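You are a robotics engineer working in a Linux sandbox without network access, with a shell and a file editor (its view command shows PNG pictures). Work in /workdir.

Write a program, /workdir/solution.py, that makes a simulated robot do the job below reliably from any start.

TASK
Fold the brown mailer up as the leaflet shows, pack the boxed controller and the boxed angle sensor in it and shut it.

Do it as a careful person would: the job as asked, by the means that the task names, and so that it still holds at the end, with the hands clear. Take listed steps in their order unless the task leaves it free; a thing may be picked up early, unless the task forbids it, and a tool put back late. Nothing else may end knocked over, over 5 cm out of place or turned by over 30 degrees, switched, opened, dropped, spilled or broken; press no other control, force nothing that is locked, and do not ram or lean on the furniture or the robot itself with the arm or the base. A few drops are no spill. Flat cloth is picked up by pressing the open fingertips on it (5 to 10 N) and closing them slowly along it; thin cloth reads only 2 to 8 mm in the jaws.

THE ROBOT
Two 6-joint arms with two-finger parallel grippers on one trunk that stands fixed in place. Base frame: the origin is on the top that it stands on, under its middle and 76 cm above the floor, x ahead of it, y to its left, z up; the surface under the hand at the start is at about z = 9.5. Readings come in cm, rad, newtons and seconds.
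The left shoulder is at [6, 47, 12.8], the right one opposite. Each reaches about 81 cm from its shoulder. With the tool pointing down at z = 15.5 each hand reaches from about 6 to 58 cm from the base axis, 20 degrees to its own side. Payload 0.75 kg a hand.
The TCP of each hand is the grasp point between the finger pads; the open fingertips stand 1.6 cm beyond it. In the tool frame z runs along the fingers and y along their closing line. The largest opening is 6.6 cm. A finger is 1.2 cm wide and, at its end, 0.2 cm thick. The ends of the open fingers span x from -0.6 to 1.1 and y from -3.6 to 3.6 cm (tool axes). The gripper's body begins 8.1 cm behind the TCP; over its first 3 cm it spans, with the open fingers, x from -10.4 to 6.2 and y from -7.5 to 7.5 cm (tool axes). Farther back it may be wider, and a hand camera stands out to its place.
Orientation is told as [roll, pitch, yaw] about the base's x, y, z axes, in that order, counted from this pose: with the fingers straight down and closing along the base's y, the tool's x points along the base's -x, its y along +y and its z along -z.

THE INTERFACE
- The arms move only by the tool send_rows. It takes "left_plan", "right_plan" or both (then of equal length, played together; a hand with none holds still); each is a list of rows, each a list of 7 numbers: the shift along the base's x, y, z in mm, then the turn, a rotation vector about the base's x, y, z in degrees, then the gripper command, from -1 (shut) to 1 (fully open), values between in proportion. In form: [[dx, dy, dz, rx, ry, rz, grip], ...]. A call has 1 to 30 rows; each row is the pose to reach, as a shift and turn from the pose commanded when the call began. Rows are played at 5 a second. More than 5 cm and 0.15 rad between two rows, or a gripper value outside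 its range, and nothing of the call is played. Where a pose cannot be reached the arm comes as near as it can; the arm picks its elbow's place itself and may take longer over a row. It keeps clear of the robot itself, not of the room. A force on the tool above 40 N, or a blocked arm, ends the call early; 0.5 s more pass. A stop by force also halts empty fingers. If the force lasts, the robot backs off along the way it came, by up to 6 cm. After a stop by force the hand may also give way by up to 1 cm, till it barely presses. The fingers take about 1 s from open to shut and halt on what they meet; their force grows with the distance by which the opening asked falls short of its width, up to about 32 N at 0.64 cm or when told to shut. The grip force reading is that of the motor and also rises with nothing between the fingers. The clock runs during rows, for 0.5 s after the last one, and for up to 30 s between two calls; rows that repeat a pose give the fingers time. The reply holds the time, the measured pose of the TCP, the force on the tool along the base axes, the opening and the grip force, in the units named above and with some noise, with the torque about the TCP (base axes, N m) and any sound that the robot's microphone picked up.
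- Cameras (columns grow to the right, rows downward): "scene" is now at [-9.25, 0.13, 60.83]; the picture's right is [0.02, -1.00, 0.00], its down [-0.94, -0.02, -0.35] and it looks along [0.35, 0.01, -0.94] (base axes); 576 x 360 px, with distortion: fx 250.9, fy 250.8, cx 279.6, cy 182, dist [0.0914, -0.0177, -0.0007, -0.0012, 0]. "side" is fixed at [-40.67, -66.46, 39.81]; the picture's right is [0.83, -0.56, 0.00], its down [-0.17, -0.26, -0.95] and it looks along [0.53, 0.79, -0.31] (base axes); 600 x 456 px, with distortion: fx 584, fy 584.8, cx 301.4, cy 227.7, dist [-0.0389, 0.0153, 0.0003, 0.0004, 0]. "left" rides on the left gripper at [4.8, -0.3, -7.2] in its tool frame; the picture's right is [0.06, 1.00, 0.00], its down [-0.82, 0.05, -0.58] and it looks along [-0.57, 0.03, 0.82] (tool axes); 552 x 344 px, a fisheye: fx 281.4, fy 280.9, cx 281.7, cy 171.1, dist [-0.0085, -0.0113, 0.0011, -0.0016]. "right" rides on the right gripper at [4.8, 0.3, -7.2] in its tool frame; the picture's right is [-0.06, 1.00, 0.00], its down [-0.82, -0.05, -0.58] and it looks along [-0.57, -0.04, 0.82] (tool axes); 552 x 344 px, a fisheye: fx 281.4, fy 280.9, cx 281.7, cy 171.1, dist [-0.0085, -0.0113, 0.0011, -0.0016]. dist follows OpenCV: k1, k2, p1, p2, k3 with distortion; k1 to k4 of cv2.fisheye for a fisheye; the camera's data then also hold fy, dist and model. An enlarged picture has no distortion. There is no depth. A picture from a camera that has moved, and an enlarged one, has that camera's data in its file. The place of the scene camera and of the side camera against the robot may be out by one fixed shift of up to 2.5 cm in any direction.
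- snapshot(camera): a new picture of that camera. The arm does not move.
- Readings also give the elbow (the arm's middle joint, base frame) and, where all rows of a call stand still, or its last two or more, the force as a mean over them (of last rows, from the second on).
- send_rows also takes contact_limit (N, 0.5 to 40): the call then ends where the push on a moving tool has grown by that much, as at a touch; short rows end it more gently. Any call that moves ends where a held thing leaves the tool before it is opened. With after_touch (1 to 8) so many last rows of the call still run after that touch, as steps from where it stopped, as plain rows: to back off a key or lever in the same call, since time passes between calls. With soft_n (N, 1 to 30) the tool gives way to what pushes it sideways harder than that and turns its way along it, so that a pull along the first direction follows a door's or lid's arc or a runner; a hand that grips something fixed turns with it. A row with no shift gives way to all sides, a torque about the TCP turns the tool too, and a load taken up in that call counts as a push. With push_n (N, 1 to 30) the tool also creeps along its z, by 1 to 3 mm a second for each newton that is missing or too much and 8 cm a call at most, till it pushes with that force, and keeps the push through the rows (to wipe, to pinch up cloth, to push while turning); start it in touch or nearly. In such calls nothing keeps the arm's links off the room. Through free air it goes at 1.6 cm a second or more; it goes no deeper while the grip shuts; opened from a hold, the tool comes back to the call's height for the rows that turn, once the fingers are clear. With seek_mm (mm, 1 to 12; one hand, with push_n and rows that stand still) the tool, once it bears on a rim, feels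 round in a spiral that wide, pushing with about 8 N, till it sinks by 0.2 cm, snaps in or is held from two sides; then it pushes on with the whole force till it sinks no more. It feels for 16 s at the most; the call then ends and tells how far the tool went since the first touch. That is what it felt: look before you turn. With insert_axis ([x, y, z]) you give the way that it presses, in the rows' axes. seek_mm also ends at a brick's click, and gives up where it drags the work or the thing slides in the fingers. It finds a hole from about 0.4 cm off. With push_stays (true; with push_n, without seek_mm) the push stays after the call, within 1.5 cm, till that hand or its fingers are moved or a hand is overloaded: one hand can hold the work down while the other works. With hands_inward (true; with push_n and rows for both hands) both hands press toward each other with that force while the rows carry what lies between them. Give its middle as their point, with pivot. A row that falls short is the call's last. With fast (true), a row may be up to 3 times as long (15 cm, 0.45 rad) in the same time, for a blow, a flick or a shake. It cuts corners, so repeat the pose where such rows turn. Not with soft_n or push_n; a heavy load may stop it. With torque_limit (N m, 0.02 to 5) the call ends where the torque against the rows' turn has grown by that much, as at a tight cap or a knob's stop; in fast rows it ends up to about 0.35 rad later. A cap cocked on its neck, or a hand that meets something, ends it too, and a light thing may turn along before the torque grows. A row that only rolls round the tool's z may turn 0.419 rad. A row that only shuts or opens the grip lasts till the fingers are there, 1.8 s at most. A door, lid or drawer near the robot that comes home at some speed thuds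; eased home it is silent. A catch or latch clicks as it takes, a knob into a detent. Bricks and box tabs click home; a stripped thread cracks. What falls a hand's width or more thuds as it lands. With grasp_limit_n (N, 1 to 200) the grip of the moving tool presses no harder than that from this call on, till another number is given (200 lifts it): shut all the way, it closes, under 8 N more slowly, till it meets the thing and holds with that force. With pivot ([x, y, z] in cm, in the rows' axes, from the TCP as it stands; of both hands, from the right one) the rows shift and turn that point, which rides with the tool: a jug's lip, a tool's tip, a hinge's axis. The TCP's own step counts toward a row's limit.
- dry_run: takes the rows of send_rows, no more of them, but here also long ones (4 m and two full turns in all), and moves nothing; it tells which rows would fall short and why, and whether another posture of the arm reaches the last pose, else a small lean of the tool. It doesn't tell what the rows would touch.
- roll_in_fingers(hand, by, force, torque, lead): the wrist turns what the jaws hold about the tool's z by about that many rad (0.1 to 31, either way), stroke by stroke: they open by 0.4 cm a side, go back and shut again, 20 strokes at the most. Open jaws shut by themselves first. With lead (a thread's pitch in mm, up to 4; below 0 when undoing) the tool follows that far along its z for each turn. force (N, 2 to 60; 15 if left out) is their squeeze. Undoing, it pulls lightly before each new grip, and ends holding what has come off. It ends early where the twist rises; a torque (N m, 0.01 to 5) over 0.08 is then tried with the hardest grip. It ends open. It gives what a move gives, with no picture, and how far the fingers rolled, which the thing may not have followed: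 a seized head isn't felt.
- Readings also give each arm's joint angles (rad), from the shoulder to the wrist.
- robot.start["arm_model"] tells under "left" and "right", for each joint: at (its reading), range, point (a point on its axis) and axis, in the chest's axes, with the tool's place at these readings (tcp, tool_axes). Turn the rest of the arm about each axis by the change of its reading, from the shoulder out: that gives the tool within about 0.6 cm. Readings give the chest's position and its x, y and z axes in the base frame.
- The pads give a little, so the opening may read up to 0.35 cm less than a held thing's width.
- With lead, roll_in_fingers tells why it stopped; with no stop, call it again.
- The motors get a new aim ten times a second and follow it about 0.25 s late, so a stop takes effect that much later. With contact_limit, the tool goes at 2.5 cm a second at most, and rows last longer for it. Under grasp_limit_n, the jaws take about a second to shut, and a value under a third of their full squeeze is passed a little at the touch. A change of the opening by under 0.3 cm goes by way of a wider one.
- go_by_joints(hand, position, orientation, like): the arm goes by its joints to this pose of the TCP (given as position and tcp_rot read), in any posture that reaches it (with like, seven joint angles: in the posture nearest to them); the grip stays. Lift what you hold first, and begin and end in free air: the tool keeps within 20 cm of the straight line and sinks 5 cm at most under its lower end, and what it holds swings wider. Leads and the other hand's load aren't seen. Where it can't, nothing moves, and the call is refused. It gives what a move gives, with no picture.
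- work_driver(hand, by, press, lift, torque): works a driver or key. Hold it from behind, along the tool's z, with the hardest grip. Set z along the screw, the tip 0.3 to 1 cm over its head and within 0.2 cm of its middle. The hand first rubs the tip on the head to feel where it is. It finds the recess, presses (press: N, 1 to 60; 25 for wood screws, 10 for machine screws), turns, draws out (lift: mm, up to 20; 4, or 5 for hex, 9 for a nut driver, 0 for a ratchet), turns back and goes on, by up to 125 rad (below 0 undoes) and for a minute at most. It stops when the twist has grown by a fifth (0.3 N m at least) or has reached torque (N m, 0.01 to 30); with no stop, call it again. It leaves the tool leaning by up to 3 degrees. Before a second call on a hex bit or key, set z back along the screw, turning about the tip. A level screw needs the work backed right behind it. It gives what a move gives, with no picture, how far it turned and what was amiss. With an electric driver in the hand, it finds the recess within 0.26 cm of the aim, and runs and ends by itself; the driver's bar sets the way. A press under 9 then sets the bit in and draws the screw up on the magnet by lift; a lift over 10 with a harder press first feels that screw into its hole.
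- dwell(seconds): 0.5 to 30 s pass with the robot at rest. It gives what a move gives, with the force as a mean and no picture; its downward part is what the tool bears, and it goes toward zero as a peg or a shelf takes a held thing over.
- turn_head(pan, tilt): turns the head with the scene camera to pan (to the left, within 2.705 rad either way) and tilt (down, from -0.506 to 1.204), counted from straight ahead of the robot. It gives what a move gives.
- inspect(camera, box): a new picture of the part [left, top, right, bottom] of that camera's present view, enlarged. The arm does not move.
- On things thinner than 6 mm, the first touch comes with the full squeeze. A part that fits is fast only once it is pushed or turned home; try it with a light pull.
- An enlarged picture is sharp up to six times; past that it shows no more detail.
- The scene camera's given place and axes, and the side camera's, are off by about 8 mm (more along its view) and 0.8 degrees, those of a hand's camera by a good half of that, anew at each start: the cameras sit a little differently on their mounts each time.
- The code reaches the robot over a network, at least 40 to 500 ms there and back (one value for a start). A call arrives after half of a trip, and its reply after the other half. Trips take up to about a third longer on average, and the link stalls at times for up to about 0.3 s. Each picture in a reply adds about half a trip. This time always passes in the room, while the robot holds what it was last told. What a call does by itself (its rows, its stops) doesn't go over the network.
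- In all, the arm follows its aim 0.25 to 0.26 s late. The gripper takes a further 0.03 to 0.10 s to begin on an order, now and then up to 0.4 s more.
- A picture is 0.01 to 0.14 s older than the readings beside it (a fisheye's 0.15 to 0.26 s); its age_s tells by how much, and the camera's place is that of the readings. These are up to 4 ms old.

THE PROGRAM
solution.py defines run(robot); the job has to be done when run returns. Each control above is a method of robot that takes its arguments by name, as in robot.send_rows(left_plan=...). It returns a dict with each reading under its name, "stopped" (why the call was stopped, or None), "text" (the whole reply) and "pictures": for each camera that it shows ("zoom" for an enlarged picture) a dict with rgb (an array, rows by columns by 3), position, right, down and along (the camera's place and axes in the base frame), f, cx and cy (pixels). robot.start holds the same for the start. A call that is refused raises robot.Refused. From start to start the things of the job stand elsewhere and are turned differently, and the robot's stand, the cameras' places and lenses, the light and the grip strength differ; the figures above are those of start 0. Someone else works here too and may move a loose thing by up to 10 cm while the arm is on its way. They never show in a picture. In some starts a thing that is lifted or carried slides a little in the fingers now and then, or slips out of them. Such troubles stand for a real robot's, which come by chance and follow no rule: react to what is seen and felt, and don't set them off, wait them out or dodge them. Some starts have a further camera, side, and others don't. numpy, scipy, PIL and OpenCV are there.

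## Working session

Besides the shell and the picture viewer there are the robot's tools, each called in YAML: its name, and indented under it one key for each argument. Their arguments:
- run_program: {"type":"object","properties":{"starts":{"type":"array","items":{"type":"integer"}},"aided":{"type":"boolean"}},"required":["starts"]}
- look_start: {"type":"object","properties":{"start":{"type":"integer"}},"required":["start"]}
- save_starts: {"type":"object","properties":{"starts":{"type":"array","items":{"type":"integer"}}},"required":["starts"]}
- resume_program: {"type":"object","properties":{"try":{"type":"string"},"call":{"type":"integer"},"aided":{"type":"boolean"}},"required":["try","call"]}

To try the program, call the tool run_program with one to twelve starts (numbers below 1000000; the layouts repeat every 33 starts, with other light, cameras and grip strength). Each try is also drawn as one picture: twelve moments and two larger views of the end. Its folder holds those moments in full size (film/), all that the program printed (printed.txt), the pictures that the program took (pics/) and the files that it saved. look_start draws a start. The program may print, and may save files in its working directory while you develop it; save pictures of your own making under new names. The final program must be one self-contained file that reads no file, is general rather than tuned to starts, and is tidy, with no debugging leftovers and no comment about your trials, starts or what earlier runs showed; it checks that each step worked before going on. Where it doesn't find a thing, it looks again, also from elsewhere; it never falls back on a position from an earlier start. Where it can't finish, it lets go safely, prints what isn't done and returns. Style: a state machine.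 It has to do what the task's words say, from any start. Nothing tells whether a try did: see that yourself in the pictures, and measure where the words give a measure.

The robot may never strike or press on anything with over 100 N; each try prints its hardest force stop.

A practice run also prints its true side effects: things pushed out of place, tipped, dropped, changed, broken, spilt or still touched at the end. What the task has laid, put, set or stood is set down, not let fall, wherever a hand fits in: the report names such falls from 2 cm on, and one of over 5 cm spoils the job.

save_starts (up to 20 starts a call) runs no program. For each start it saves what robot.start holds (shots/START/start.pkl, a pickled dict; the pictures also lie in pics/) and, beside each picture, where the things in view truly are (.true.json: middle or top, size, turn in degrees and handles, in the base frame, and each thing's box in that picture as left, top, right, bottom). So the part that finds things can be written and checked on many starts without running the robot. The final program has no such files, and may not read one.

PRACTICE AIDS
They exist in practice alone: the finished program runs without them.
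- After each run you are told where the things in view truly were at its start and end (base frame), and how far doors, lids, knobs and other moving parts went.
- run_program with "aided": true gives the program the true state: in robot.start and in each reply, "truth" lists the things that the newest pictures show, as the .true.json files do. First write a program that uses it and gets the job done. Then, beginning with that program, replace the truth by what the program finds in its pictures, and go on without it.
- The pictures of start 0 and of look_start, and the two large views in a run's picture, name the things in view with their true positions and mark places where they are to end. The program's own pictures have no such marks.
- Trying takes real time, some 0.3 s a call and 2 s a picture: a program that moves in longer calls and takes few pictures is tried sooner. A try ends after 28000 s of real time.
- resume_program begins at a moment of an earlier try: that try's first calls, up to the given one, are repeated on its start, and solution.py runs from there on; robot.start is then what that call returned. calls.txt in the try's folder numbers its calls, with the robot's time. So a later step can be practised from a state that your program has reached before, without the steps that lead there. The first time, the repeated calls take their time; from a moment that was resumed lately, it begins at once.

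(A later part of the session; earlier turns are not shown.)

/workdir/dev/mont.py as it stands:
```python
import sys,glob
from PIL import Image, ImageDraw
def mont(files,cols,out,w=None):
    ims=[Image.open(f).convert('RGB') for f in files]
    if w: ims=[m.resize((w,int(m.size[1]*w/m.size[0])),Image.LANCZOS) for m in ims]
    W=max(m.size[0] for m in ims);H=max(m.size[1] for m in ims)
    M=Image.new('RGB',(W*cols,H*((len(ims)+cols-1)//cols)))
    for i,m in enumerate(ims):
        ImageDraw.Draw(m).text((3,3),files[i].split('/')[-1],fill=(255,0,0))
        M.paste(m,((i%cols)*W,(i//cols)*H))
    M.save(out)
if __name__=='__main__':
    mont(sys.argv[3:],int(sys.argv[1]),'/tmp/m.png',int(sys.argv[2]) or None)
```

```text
truly, at the end (base frame, cm): brown mailer middle [14.1, 16.0, 0.1], turned 167.0 degrees; boxed controller middle [10.8, 16.3, 1.3], turned 84.0 degrees; brown mailer inside top [14.1, 15.6, 0.3], turned 167.0 degrees; boxed angle sensor middle [16.8, 15.2, 1.2], turned 78.0 degrees; red motor switch middle [28.8, -21.0, 11.8], turned to 12.0 degrees (shut -12.0, open 12.0); black switch box middle [28.8, -21.0, 10.5], turned -90.0 degrees; grey spares tray middle [10.4, -23.0, 0.5], turned -146.0 degrees; brown mailer front wall middle [15.3, 21.0, 3.2], turned to 85.6 degrees (shut 90.0, open 0.0); brown mailer lid middle [14.1, 16.0, 6.2], turned to 91.4 degrees (shut 90.0, open 0.0); brown mailer tuck flap middle [15.2, 20.6, 3.2], turned to 88.1 degrees (shut 90.0, open 0.0); brown mailer left wall top middle [21.9, 14.3, 6.4], turned to 93.2 degrees (shut 90.0, open 0.0); brown mailer left front ear middle [22.5, 17.2, 3.2], turned to 89.4 degrees (shut 90.0, open 0.0); red battery lead middle [34.3, -5.0, 12.0]; brown mailer right wall top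 middle [6.4, 17.8, 6.4], turned to 92.6 degrees (shut 90.0, open 0.0); brown mailer left lid wing middle [21.1, 14.4, 3.9], turned to 93.1 degrees (shut 90.0, open 0.0); brown mailer right front ear middle [7.1, 20.7, 3.2], turned to 89.4 degrees (shut 90.0, open 0.0)
truly, parts that move: red motor switch turns from -12 (shut) to 12 (open) degrees: 12 at the start, 12 to 12 on the way, 12 at the end; yellow pointer turns from 0 (shut) to 140 (open) degrees: 97 at the start, 97 to 97 on the way, 97 at the end; brown mailer left back ear turns from 90 (shut) to 0 (open) degrees: 0 at the start, -45.2 to 154.6 on the way, 89.4 at the end; brown mailer left lid wing turns from 90 (shut) to 0 (open) degrees: 0 at the start, 0 to 172 on the way, 93.1 at the end; brown mailer right inner wall turns from 90 (shut) to 0 (open) degrees: -0 at the start, -1.8 to 110.2 on the way, 86.7 at the end; brown mailer left wall top turns from 90 (shut) to 0 (open) degrees: -0 at the start, -0.5 to 96.4 on the way, 93.2 at the end; brown mailer left outer wall turns from 90 (shut) to 0 (open) degrees: -0 at the start, -0 to 91.2 on the way, 89.6 at the end; brown mailer left inner wall turns from 90 (shut) to 0 (open) degrees: -0 at the start, -0 to 100.5 on the way, 86.1 at the end

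start 254: the program ran to its end; ended at 729 s after 393 calls; force stops 0; side effects: none; picture: runs/113_start254/film.png
truly, at the start (base frame, cm): brown mailer middle [12.8, 19.5, 0.1], turned -120.0 degrees; boxed controller middle [3.7, -20.8, 1.4], turned 122.0 degrees; brown mailer inside top [13.1, 19.3, 0.3], turned -120.0 degrees; boxed angle sensor middle [11.1, -16.3, 1.4], turned 122.0 degrees; red crocodile clip middle [40.9, -7.8, 20.3], turned -85.0 degrees; red battery lead middle [34.3, -5.0, 12.0]; lead battery middle [44.3, -8.1, 14.9], turned -85.0 degrees; red motor switch middle [28.8, -21.0, 11.8], turned to 12.0 degrees (shut -12.0, open 12.0); black battery lead middle [40.1, -22.7, 13.5]; black switch box middle [28.8, -21.0, 10.5], turned -90.0 degrees; mailer leaflet middle [50.3, 32.3, 13.3], turned -96.0 degrees; grey usb plug middle [47.6, -19.4, 11.7], turned 75.0 degrees; grey usb cable middle [49.0, -1.1, 4.1]; brown mailer tuck flap middle [33.0, 7.8, 0.1], turned to -0.0 degrees (shut 90.0, open 0.0); blue controller board middle [46.9, -24.5, 14.4], turned 57.0 degrees; loose-ended white wire middle [40.4, -27.4, 12.0]
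truly, at the end (base frame, cm): brown mailer middle [13.8, 16.1, 0.1], turned 167.0 degrees; boxed controller middle [10.5, 16.2, 1.3], turned -100.0 degrees; brown mailer inside top [13.7, 15.7, 0.3], turned 167.0 degrees; boxed angle sensor middle [16.5, 14.8, 1.2], turned 77.0 degrees; red motor switch middle [28.8, -21.0, 11.8], turned to 12.0 degrees (shut -12.0, open 12.0); black switch box middle [28.8, -21.0, 10.5], turned -90.0 degrees; brown mailer front wall middle [14.9, 21.0, 3.2], turned to 86.0 degrees (shut 90.0, open 0.0); grey spares tray middle [7.3, -18.6, 0.5], turned 122.0 degrees; brown mailer lid middle [13.8, 16.1, 6.2], turned to 91.4 degrees (shut 90.0, open 0.0); brown mailer tuck flap middle [14.8, 20.6, 3.2], turned to 88.1 degrees (shut 90.0, open 0.0); brown mailer left wall top middle [21.5, 14.3, 6.4], turned to 93.8 degrees (shut 90.0, open 0.0); red battery lead middle [34.3, -5.0, 12.0]; brown mailer left front ear middle [22.2, 17.2, 3.2], turned to 89.4 degrees (shut 90.0, open 0.0); brown mailer right wall top middle [6.0, 17.9, 6.4], turned to 94.0 degrees (shut 90.0, open 0.0); brown mailer left lid wing middle [20.7, 14.4, 3.9], turned to 91.7 degrees (shut 90.0, open 0.0); brown mailer right front ear middle [6.7, 20.8, 3.2], turned to 89.4 degrees (shut 90.0, open 0.0)
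truly, parts that move: red motor switch turns from -12 (shut) to 12 (open) degrees: 12 at the start, 12 to 12 on the way, 12 at the end; brown mailer tuck flap turns from 90 (shut) to 0 (open) degrees: -0 at the start, -3.4 to 107 on the way, 88.1 at the end; brown mailer right lid wing turns from 90 (shut) to 0 (open) degrees: 0 at the start, 0 to 172 on the way, 92 at the end; brown mailer lid turns from 90 (shut) to 0 (open) degrees: -0 at the start, -1.9 to 91.4 on the way, 91.4 at the end; brown mailer left outer wall turns from 90 (shut) to 0 (open) degrees: -0 at the start, -0.1 to 91.2 on the way, 89.6 at the end; brown mailer left wall top turns from 90 (shut) to 0 (open) degrees: -0 at the start, -0.5 to 98.8 on the way, 93.8 at the end; brown mailer left inner wall turns from 90 (shut) to 0 (open) degrees: -0 at the start, -0 to 108.7 on the way, 85.5 at the end; brown mailer left front ear turns from 90 (shut) to 0 (open) degrees: -0 at the start, -0.1 to 157.8 on the way, 89.4 at the end

start 255: the program ran to its end; ended at 795 s after 394 calls; force stops 1, the hardest at 40 N; side effects: none; picture: runs/113_start255/film.png
truly, at the start (base frame, cm): brown mailer middle [7.1, 28.1, 0.1], turned -103.0 degrees; boxed controller middle [14.3, -19.5, 1.4], turned 169.0 degrees; brown mailer inside top [7.4, 28.0, 0.3], turned -103.0 degrees; boxed angle sensor middle [15.9, -10.9, 1.4], turned 169.0 degrees; black sensor wire middle [46.6, -41.9, 15.7]; white sensor cable middle [36.1, -39.7, 11.2]; yellow motor wire middle [43.8, -37.4, 12.4]; white motor wire middle [43.4, -36.7, 12.9]; long rod middle [46.8, -42.4, 32.3], turned to 97.0 degrees (shut 0.0, open 97.0); motor rig middle [45.3, -26.4, 20.3], turned -90.0 degrees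; black test lead middle [31.9, -34.3, 11.1]; wire-frame motor driver middle [42.6, -31.3, 11.4], turned -90.0 degrees; black crocodile clip middle [36.7, -29.5, 12.6], turned -90.0 degrees; black crocodile clip middle [39.6, -27.1, 13.3], turned -90.0 degrees; yellow pointer middle [38.7, -24.0, 14.1], turned to 97.0 degrees (shut 0.0, open 140.0); tyre dial middle [39.0, -23.7, 11.9], turned -90.0 degrees
truly, at the end (base frame, cm): brown mailer middle [13.3, 15.9, 0.1], turned 168.0 degrees; boxed controller middle [10.3, 16.0, 1.3], turned 83.0 degrees; brown mailer inside top [13.2, 15.5, 0.3], turned 168.0 degrees; boxed angle sensor middle [16.3, 14.8, 1.2], turned 78.0 degrees; red motor switch middle [28.8, -11.0, 11.8], turned to 12.0 degrees (shut -12.0, open 12.0); black switch box middle [28.8, -11.0, 10.5], turned -90.0 degrees; red supply lead middle [30.0, -25.0, 10.1]; grey spares tray middle [15.1, -15.3, 0.5], turned 169.0 degrees; brown mailer front wall middle [14.4, 21.0, 3.2], turned to 84.0 degrees (shut 90.0, open 0.0); brown mailer lid middle [13.3, 15.9, 6.2], turned to 91.4 degrees (shut 90.0, open 0.0); brown mailer tuck flap middle [14.3, 20.5, 3.2], turned to 88.1 degrees (shut 90.0, open 0.0); brown mailer left wall top middle [21.1, 14.3, 6.4], turned to 91.4 degrees (shut 90.0, open 0.0); brown mailer left front ear middle [21.7, 17.3, 3.3], turned to 89.4 degrees (shut 90.0, open 0.0); brown mailer right wall top middle [5.5, 17.5, 6.4], turned to 92.8 degrees (shut 90.0, open 0.0); yellow pointer middle [38.7, -24.0, 14.1], turned to 97.0 degrees (shut 0.0, open 140.0); brown mailer left lid wing middle [20.2, 14.4, 3.9], turned to 93.6 degrees (shut 90.0, open 0.0)
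truly, parts that move: long rod turns from 0 (shut) to 97 (open) degrees: 97 at the start, 97 to 97 on the way, 97 at the end; yellow pointer turns from 0 (shut) to 140 (open) degrees: 97 at the start, 97 to 97 on the way, 97 at the end; red motor switch turns from -12 (shut) to 12 (open) degrees: 12 at the start, 12 to 12 on the way, 12 at the end; brown mailer back wall turns from 90 (shut) to 0 (open) degrees: -0 at the start, -0.1 to 159.3 on the way, 91.2 at the end; brown mailer left back ear turns from 90 (shut) to 0 (open) degrees: 0 at the start, -56.2 to 153.2 on the way, 89.4 at the end; brown mailer lid turns from 90 (shut) to 0 (open) degrees: -0 at the start, -1.4 to 91.4 on the way, 91.4 at the end; brown mailer left lid wing turns from 90 (shut) to 0 (open) degrees: 0 at the start, 0 to 172 on the way, 93.6 at the end; brown mailer left outer wall turns from 90 (shut) to 0 (open) degrees: -0 at the start, -0.4 to 90.8 on the way, 89.6 at the end
bring_to_edge: the move was stopped: stopped in row 6 (left hand): the force on the tool passed its limit at 40 N (the readings are from after the stop); the commanded pose is now the measured one

start 256: the program ran to its end; ended at 727 s after 407 calls; force stops 0; side effects: none; picture: runs/113_start256/film.png
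truly, at the start (base frame, cm): brown mailer middle [9.7, 19.6, 0.1], turned -77.0 degrees; boxed controller middle [13.7, -15.7, 1.4], turned -95.0 degrees; brown mailer inside top [10.1, 19.7, 0.3], turned -77.0 degrees; boxed angle sensor middle [5.0, -14.9, 1.4], turned -95.0 degrees; white motor wire middle [43.4, -46.7, 12.9]; yellow motor wire middle [43.8, -47.4, 12.4]; black sensor wire middle [46.6, -51.9, 15.7]; white sensor cable middle [36.1, -49.7, 11.2]; motor rig middle [45.3, -36.4, 20.3], turned -90.0 degrees; black crocodile clip middle [36.7, -39.5, 12.6], turned -90.0 degrees; wire-frame motor driver middle [42.6, -41.3, 11.4], turned -90.0 degrees; black crocodile clip middle [39.6, -37.1, 13.3], turned -90.0 degrees; black test lead middle [31.9, -44.3, 11.1]; yellow pointer middle [38.7, -34.0, 14.1], turned to 97.0 degrees (shut 0.0, open 140.0); long rod middle [46.8, -52.4, 32.3], turned to 97.0 degrees (shut 0.0, open 97.0); tyre dial middle [39.0, -33.7, 11.9], turned -90.0 degrees
truly, at the end (base frame, cm): brown mailer middle [14.1, 16.0, 0.1], turned 169.0 degrees; boxed controller middle [10.3, 16.1, 1.3], turned -98.0 degrees; brown mailer inside top [14.0, 15.6, 0.3], turned 169.0 degrees; boxed angle sensor middle [16.6, 14.6, 1.2], turned 81.0 degrees; red motor switch middle [28.8, -21.0, 11.8], turned to 12.0 degrees (shut -12.0, open 12.0); black switch box middle [28.8, -21.0, 10.5], turned -90.0 degrees; grey spares tray middle [9.5, -15.3, 0.5], turned -95.0 degrees; brown mailer front wall middle [15.1, 21.1, 3.2], turned to 83.3 degrees (shut 90.0, open 0.0); brown mailer lid middle [14.1, 16.0, 6.2], turned to 91.5 degrees (shut 90.0, open 0.0); brown mailer tuck flap middle [15.0, 20.6, 3.2], turned to 88.0 degrees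 (shut 90.0, open 0.0); brown mailer left wall top middle [21.9, 14.5, 6.4], turned to 89.5 degrees (shut 90.0, open 0.0); brown mailer left front ear middle [22.5, 17.5, 3.3], turned to 89.4 degrees (shut 90.0, open 0.0); red battery lead middle [34.3, -5.0, 12.0]; brown mailer right wall top middle [6.3, 17.5, 6.4], turned to 91.0 degrees (shut 90.0, open 0.0); brown mailer left lid wing middle [21.1, 14.5, 3.9], turned to 92.9 degrees (shut 90.0, open 0.0); brown mailer right front ear middle [6.9, 20.6, 3.3], turned to 89.4 degrees (shut 90.0, open 0.0)
truly, parts that move: yellow pointer turns from 0 (shut) to 140 (open) degrees: 97 at the start, 97 to 97 on the way, 97 at the end; long rod turns from 0 (shut) to 97 (open) degrees: 97 at the start, 97 to 97 on the way, 97 at the end; red motor switch turns from -12 (shut) to 12 (open) degrees: 12 at the start, 12 to 12 on the way, 12 at the end; brown mailer left lid wing turns from 90 (shut) to 0 (open) degrees: 0 at the start, 0 to 172 on the way, 92.9 at the end; brown mailer left back ear turns from 90 (shut) to 0 (open) degrees: 0 at the start, -45.9 to 156.5 on the way, 89.4 at the end; brown mailer back wall turns from 90 (shut) to 0 (open) degrees: -0 at the start, -0 to 157.1 on the way, 91.1 at the end; brown mailer lid turns from 90 (shut) to 0 (open) degrees: -0 at the start, -1.5 to 91.5 on the way, 91.5 at the end; brown mailer left outer wall turns from 90 (shut) to 0 (open) degrees: -0 at the start, -0.3 to 91.4 on the way, 89.6 at the end
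pick: the fingers came down on the boxed controller

start 257: the program ran to its end; ended at 799 s after 372 calls; force stops 0; side effects: none; picture: runs/113_start257/film.png
truly, at the start (base frame, cm): brown mailer middle [11.0, 20.7, 0.1], turned -52.0 degrees; boxed controller middle [1.9, -17.8, 1.4], turned 102.0 degrees; brown mailer inside top [11.3, 21.0, 0.3], turned -52.0 degrees; boxed angle sensor middle [10.4, -15.9, 1.4], turned 102.0 degrees; white motor wire middle [43.4, -46.7, 12.9]; yellow motor wire middle [43.8, -47.4, 12.4]; black sensor wire middle [46.6, -51.9, 15.7]; white sensor cable middle [36.1, -49.7, 11.2]; motor rig middle [45.3, -36.4, 20.3], turned -90.0 degrees; black crocodile clip middle [36.7, -39.5, 12.6], turned -90.0 degrees; wire-frame motor driver middle [42.6, -41.3, 11.4], turned -90.0 degrees; black crocodile clip middle [39.6, -37.1, 13.3], turned -90.0 degrees; black test lead middle [31.9, -44.3, 11.1]; yellow pointer middle [38.7, -34.0, 14.1], turned to 97.0 degrees (shut 0.0, open 140.0); long rod middle [46.8, -52.4, 32.3], turned to 97.0 degrees (shut 0.0, open 97.0); tyre dial middle [39.0, -33.7, 11.9], turned -90.0 degrees
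truly, at the end (base frame, cm): brown mailer middle [13.8, 15.5, 0.1], turned 167.0 degrees; boxed controller middle [10.4, 15.8, 1.3], turned 82.0 degrees; brown mailer inside top [13.7, 15.1, 0.3], turned 167.0 degrees; boxed angle sensor middle [16.3, 14.2, 1.2], turned 77.0 degrees; red motor switch middle [28.8, -21.0, 11.8], turned to 12.0 degrees (shut -12.0, open 12.0); black switch box middle [28.8, -21.0, 10.5], turned -90.0 degrees; brown mailer front wall middle [15.0, 20.6, 3.2], turned to 84.5 degrees (shut 90.0, open 0.0); grey spares tray middle [6.0, -16.9, 0.5], turned 102.0 degrees; brown mailer tuck flap middle [14.9, 20.1, 3.2], turned to 87.9 degrees (shut 90.0, open 0.0); brown mailer lid middle [13.8, 15.5, 6.2], turned to 91.6 degrees (shut 90.0, open 0.0); brown mailer left wall top middle [21.5, 13.7, 6.4], turned to 93.4 degrees (shut 90.0, open 0.0); red battery lead middle [34.3, -5.0, 12.0]; brown mailer left front ear middle [22.2, 16.7, 3.3], turned to 89.4 degrees (shut 90.0, open 0.0); brown mailer right wall top middle [6.1, 17.4, 6.4], turned to 94.5 degrees (shut 90.0, open 0.0); brown mailer right front ear middle [6.8, 20.3, 3.3], turned to 89.4 degrees (shut 90.0, open 0.0); brown mailer left lid wing middle [20.6, 13.8, 3.9], turned to 94.0 degrees (shut 90.0, open 0.0)
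truly, parts that move: yellow pointer turns from 0 (shut) to 140 (open) degrees: 97 at the start, 97 to 97 on the way, 97 at the end; long rod turns from 0 (shut) to 97 (open) degrees: 97 at the start, 97 to 97 on the way, 97 at the end; red motor switch turns from -12 (shut) to 12 (open) degrees: 12 at the start, 12 to 12 on the way, 12 at the end; brown mailer lid turns from 90 (shut) to 0 (open) degrees: -0 at the start, -2.6 to 91.8 on the way, 91.6 at the end; brown mailer back wall turns from 90 (shut) to 0 (open) degrees: -0 at the start, -0 to 160.4 on the way, 91 at the end; brown mailer left lid wing turns from 90 (shut) to 0 (open) degrees: 0 at the start, 0 to 172 on the way, 94 at the end; brown mailer left back ear turns from 90 (shut) to 0 (open) degrees: 0 at the start, -61.3 to 160.7 on the way, 89.4 at the end; brown mailer tuck flap turns from 90 (shut) to 0 (open) degrees: -0 at the start, -3.1 to 105.9 on the way, 87.9 at the end

start 258: the program ran to its end; ended at 752 s after 380 calls; force stops 0; side effects: none; picture: runs/113_start258/film.png
truly, at the start (base frame, cm): brown mailer middle [1.9, 20.2, 0.1], turned -61.0 degrees; boxed controller middle [5.5, -17.4, 1.4], turned -10.0 degrees; brown mailer inside top [2.2, 20.3, 0.3], turned -61.0 degrees; boxed angle sensor middle [3.9, -25.9, 1.4], turned -10.0 degrees; white sensor cable middle [31.1, -49.7, 11.2]; black test lead middle [26.9, -44.3, 11.1]; black crocodile clip middle [31.7, -39.5, 12.6], turned -90.0 degrees; white motor wire middle [38.4, -46.7, 12.9]; yellow motor wire middle [38.8, -47.4, 12.4]; black crocodile clip middle [34.6, -37.1, 13.3], turned -90.0 degrees; wire-frame motor driver middle [37.6, -41.3, 11.4], turned -90.0 degrees;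 black sensor wire middle [41.6, -51.9, 15.7]; yellow pointer middle [33.7, -34.0, 14.1], turned to 97.0 degrees (shut 0.0, open 140.0); motor rig middle [40.3, -36.4, 20.3], turned -90.0 degrees; tyre dial middle [34.0, -33.7, 11.9], turned -90.0 degrees; red supply lead middle [25.0, -35.0, 10.1]
truly, at the end (base frame, cm): brown mailer middle [14.3, 16.0, 0.1], turned 166.0 degrees; boxed controller middle [11.3, 16.1, 1.3], turned -101.0 degrees; brown mailer inside top [14.2, 15.6, 0.3], turned 166.0 degrees; boxed angle sensor middle [17.1, 14.7, 1.2], turned -105.0 degrees; red motor switch middle [23.8, -21.0, 11.8], turned to 12.0 degrees (shut -12.0, open 12.0); black switch box middle [23.8, -21.0, 10.5], turned -90.0 degrees; red battery lead middle [29.3, -5.0, 12.0]; red crocodile clip middle [35.9, -7.8, 20.3], turned -85.0 degrees; black battery lead middle [35.1, -22.7, 13.5]; brown mailer front wall middle [15.6, 21.1, 3.2], turned to 83.0 degrees (shut 90.0, open 0.0); brown mailer lid middle [14.3, 16.0, 6.2], turned to 91.4 degrees (shut 90.0, open 0.0); brown mailer tuck flap middle [15.4, 20.5, 3.2], turned to 88.0 degrees (shut 90.0, open 0.0); red supply lead middle [25.0, -35.0, 10.1]; brown mailer left wall top middle [22.0, 14.0, 6.4], turned to 90.0 degrees (shut 90.0, open 0.0); grey spares tray middle [4.7, -21.5, 0.5], turned -10.0 degrees; brown mailer right wall top middle [6.6, 17.9, 6.4], turned to 89.5 degrees (shut 90.0, open 0.0)
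truly, parts that move: yellow pointer turns from 0 (shut) to 140 (open) degrees: 97 at the start, 97 to 97 on the way, 97 at the end; red motor switch turns from -12 (shut) to 12 (open) degrees: 12 at the start, 12 to 12 on the way, 12 at the end; brown mailer tuck flap turns from 90 (shut) to 0 (open) degrees: -0 at the start, -3.6 to 107 on the way, 88 at the end; brown mailer lid turns from 90 (shut) to 0 (open) degrees: -0 at the start, -1.6 to 91.5 on the way, 91.4 at the end; brown mailer left lid wing turns from 90 (shut) to 0 (open) degrees: 0 at the start, 0 to 172 on the way, 93.6 at the end; brown mailer back wall turns from 90 (shut) to 0 (open) degrees: -0 at the start, -0 to 157.1 on the way, 91.2 at the end; brown mailer left back ear turns from 90 (shut) to 0 (open) degrees: 0 at the start, -48.2 to 154.9 on the way, 89.4 at the end; brown mailer left outer wall turns from 90 (shut) to 0 (open) degrees: -0 at the start, -0.2 to 91.3 on the way, 89.6 at the end
```

```bash
cd /workdir; for s in $(seq 247 258); do echo "== $s $(cat runs/113_start$s/printed.txt)"; done; md5sum solution.py runs/113_start258/solution.py runs/112_start235/solution.py; ls runs/113_start256/pics | grep -v json | grep -E "scene|right" | tr '\n' ' '; python3 dev/mont.py 4 480 $(for s in $(seq 247 258); do ls runs/113_start$s/film/11_*.png | head -1; done) $(ls runs/113_start256/pics/*_scene.png runs/113_start256/pics/*_right.png | sort | awk -F/ '$NF>"200"' | head -4)
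```

```text
== 247 
== 248 
== 249 
== 250 
== 251 
== 252 
== 253 
== 254 
== 255 bring_to_edge: the move was stopped: stopped in row 6 (left hand): the force on the tool passed its limit at 40 N (the readings are from after the stop); the commanded pose is now the measured one
== 256 pick: the fingers came down on the boxed controller
== 257 
== 258 
ccc34ecf57d92cf1fb463250ec666ea1  solution.py
ccc34ecf57d92cf1fb463250ec666ea1  runs/113_start258/solution.py
ccc34ecf57d92cf1fb463250ec666ea1  runs/112_start235/solution.py
000_right.png 000_scene.png 007_scene.png 023_right.png 025_right.png 028_right.png 033_scene.png 286_scene.png 290_right.png 304_scene.png 308_right.png 318_right.png 340_scene.png 344_right.png 355_right.png 383_right.png 400_right.png 437_right.png 451_right.png 
```

View /tmp/m.png

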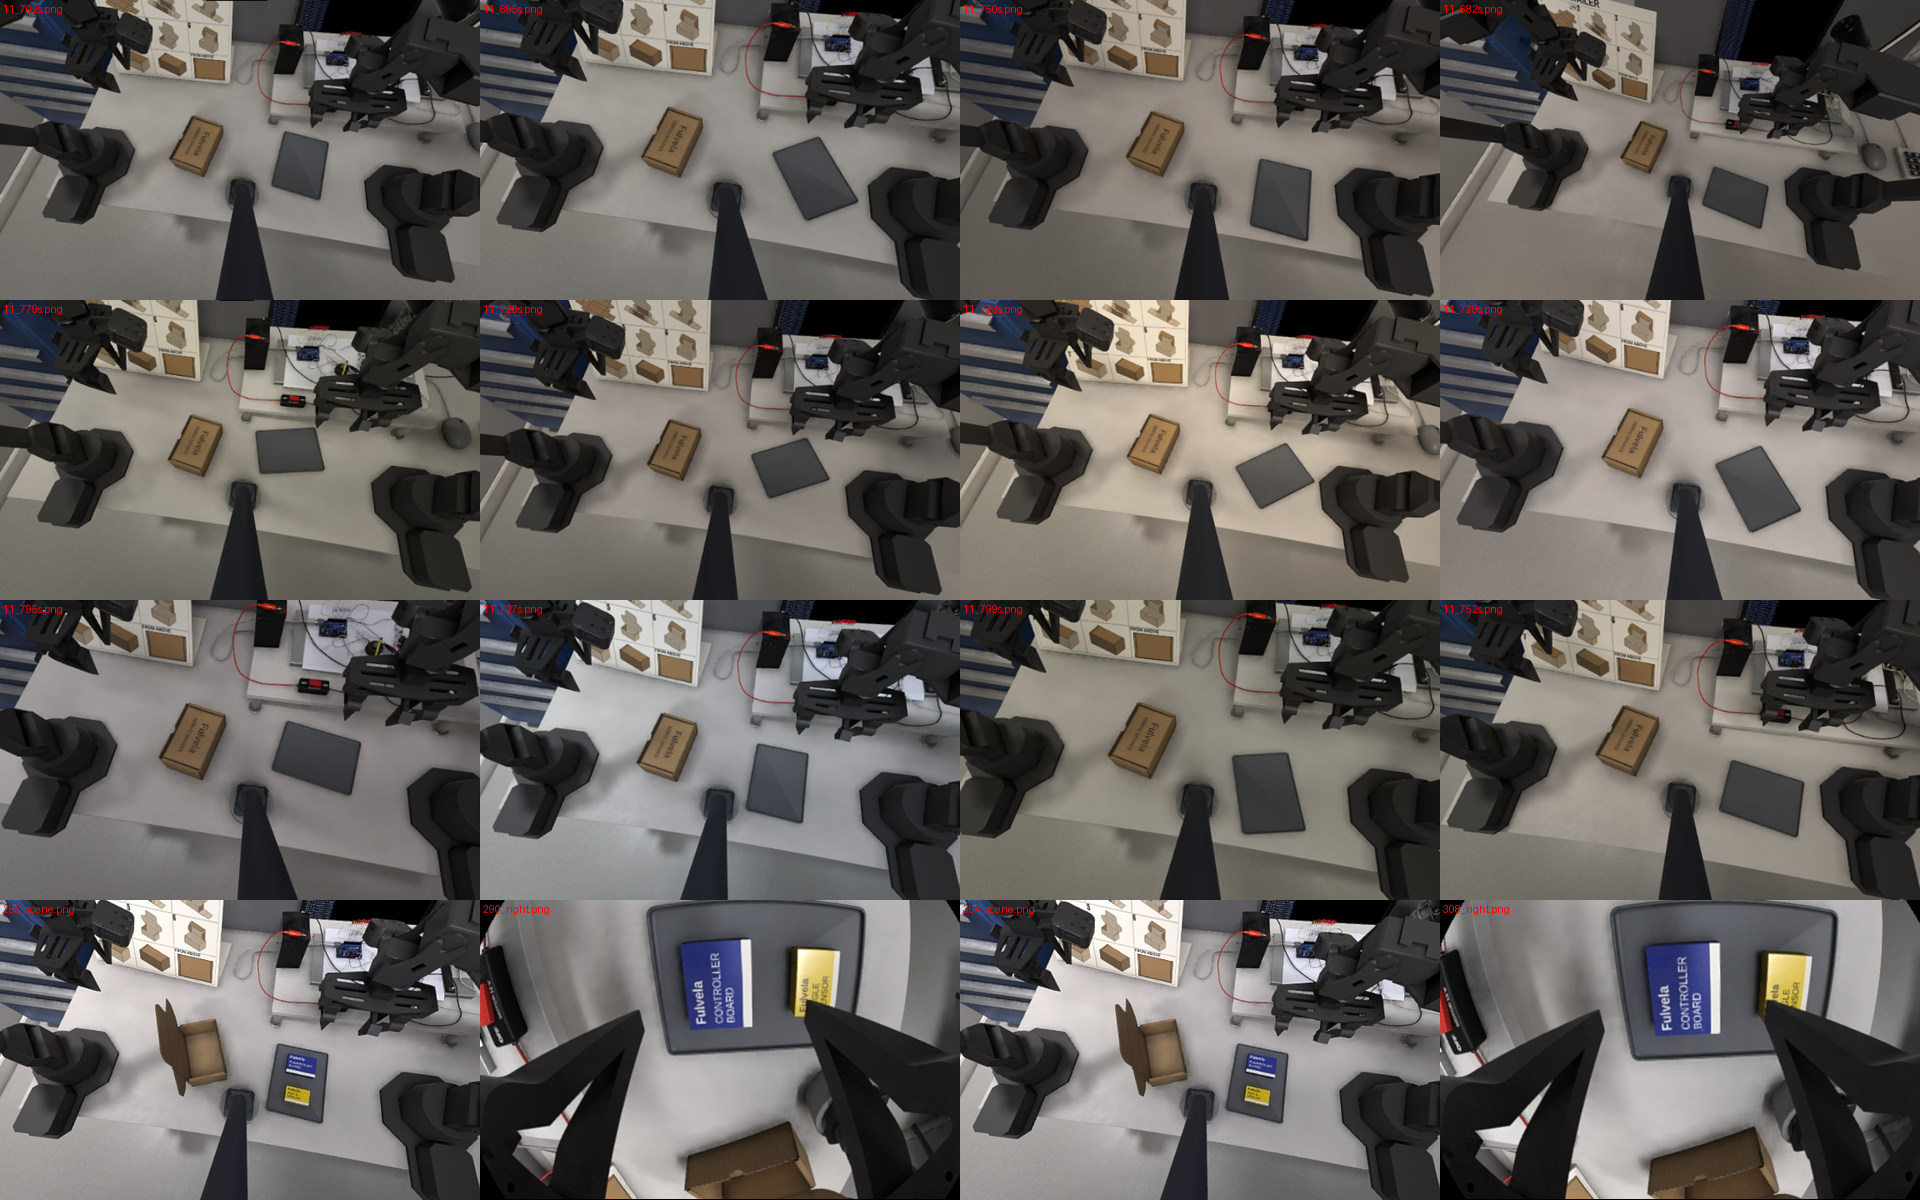

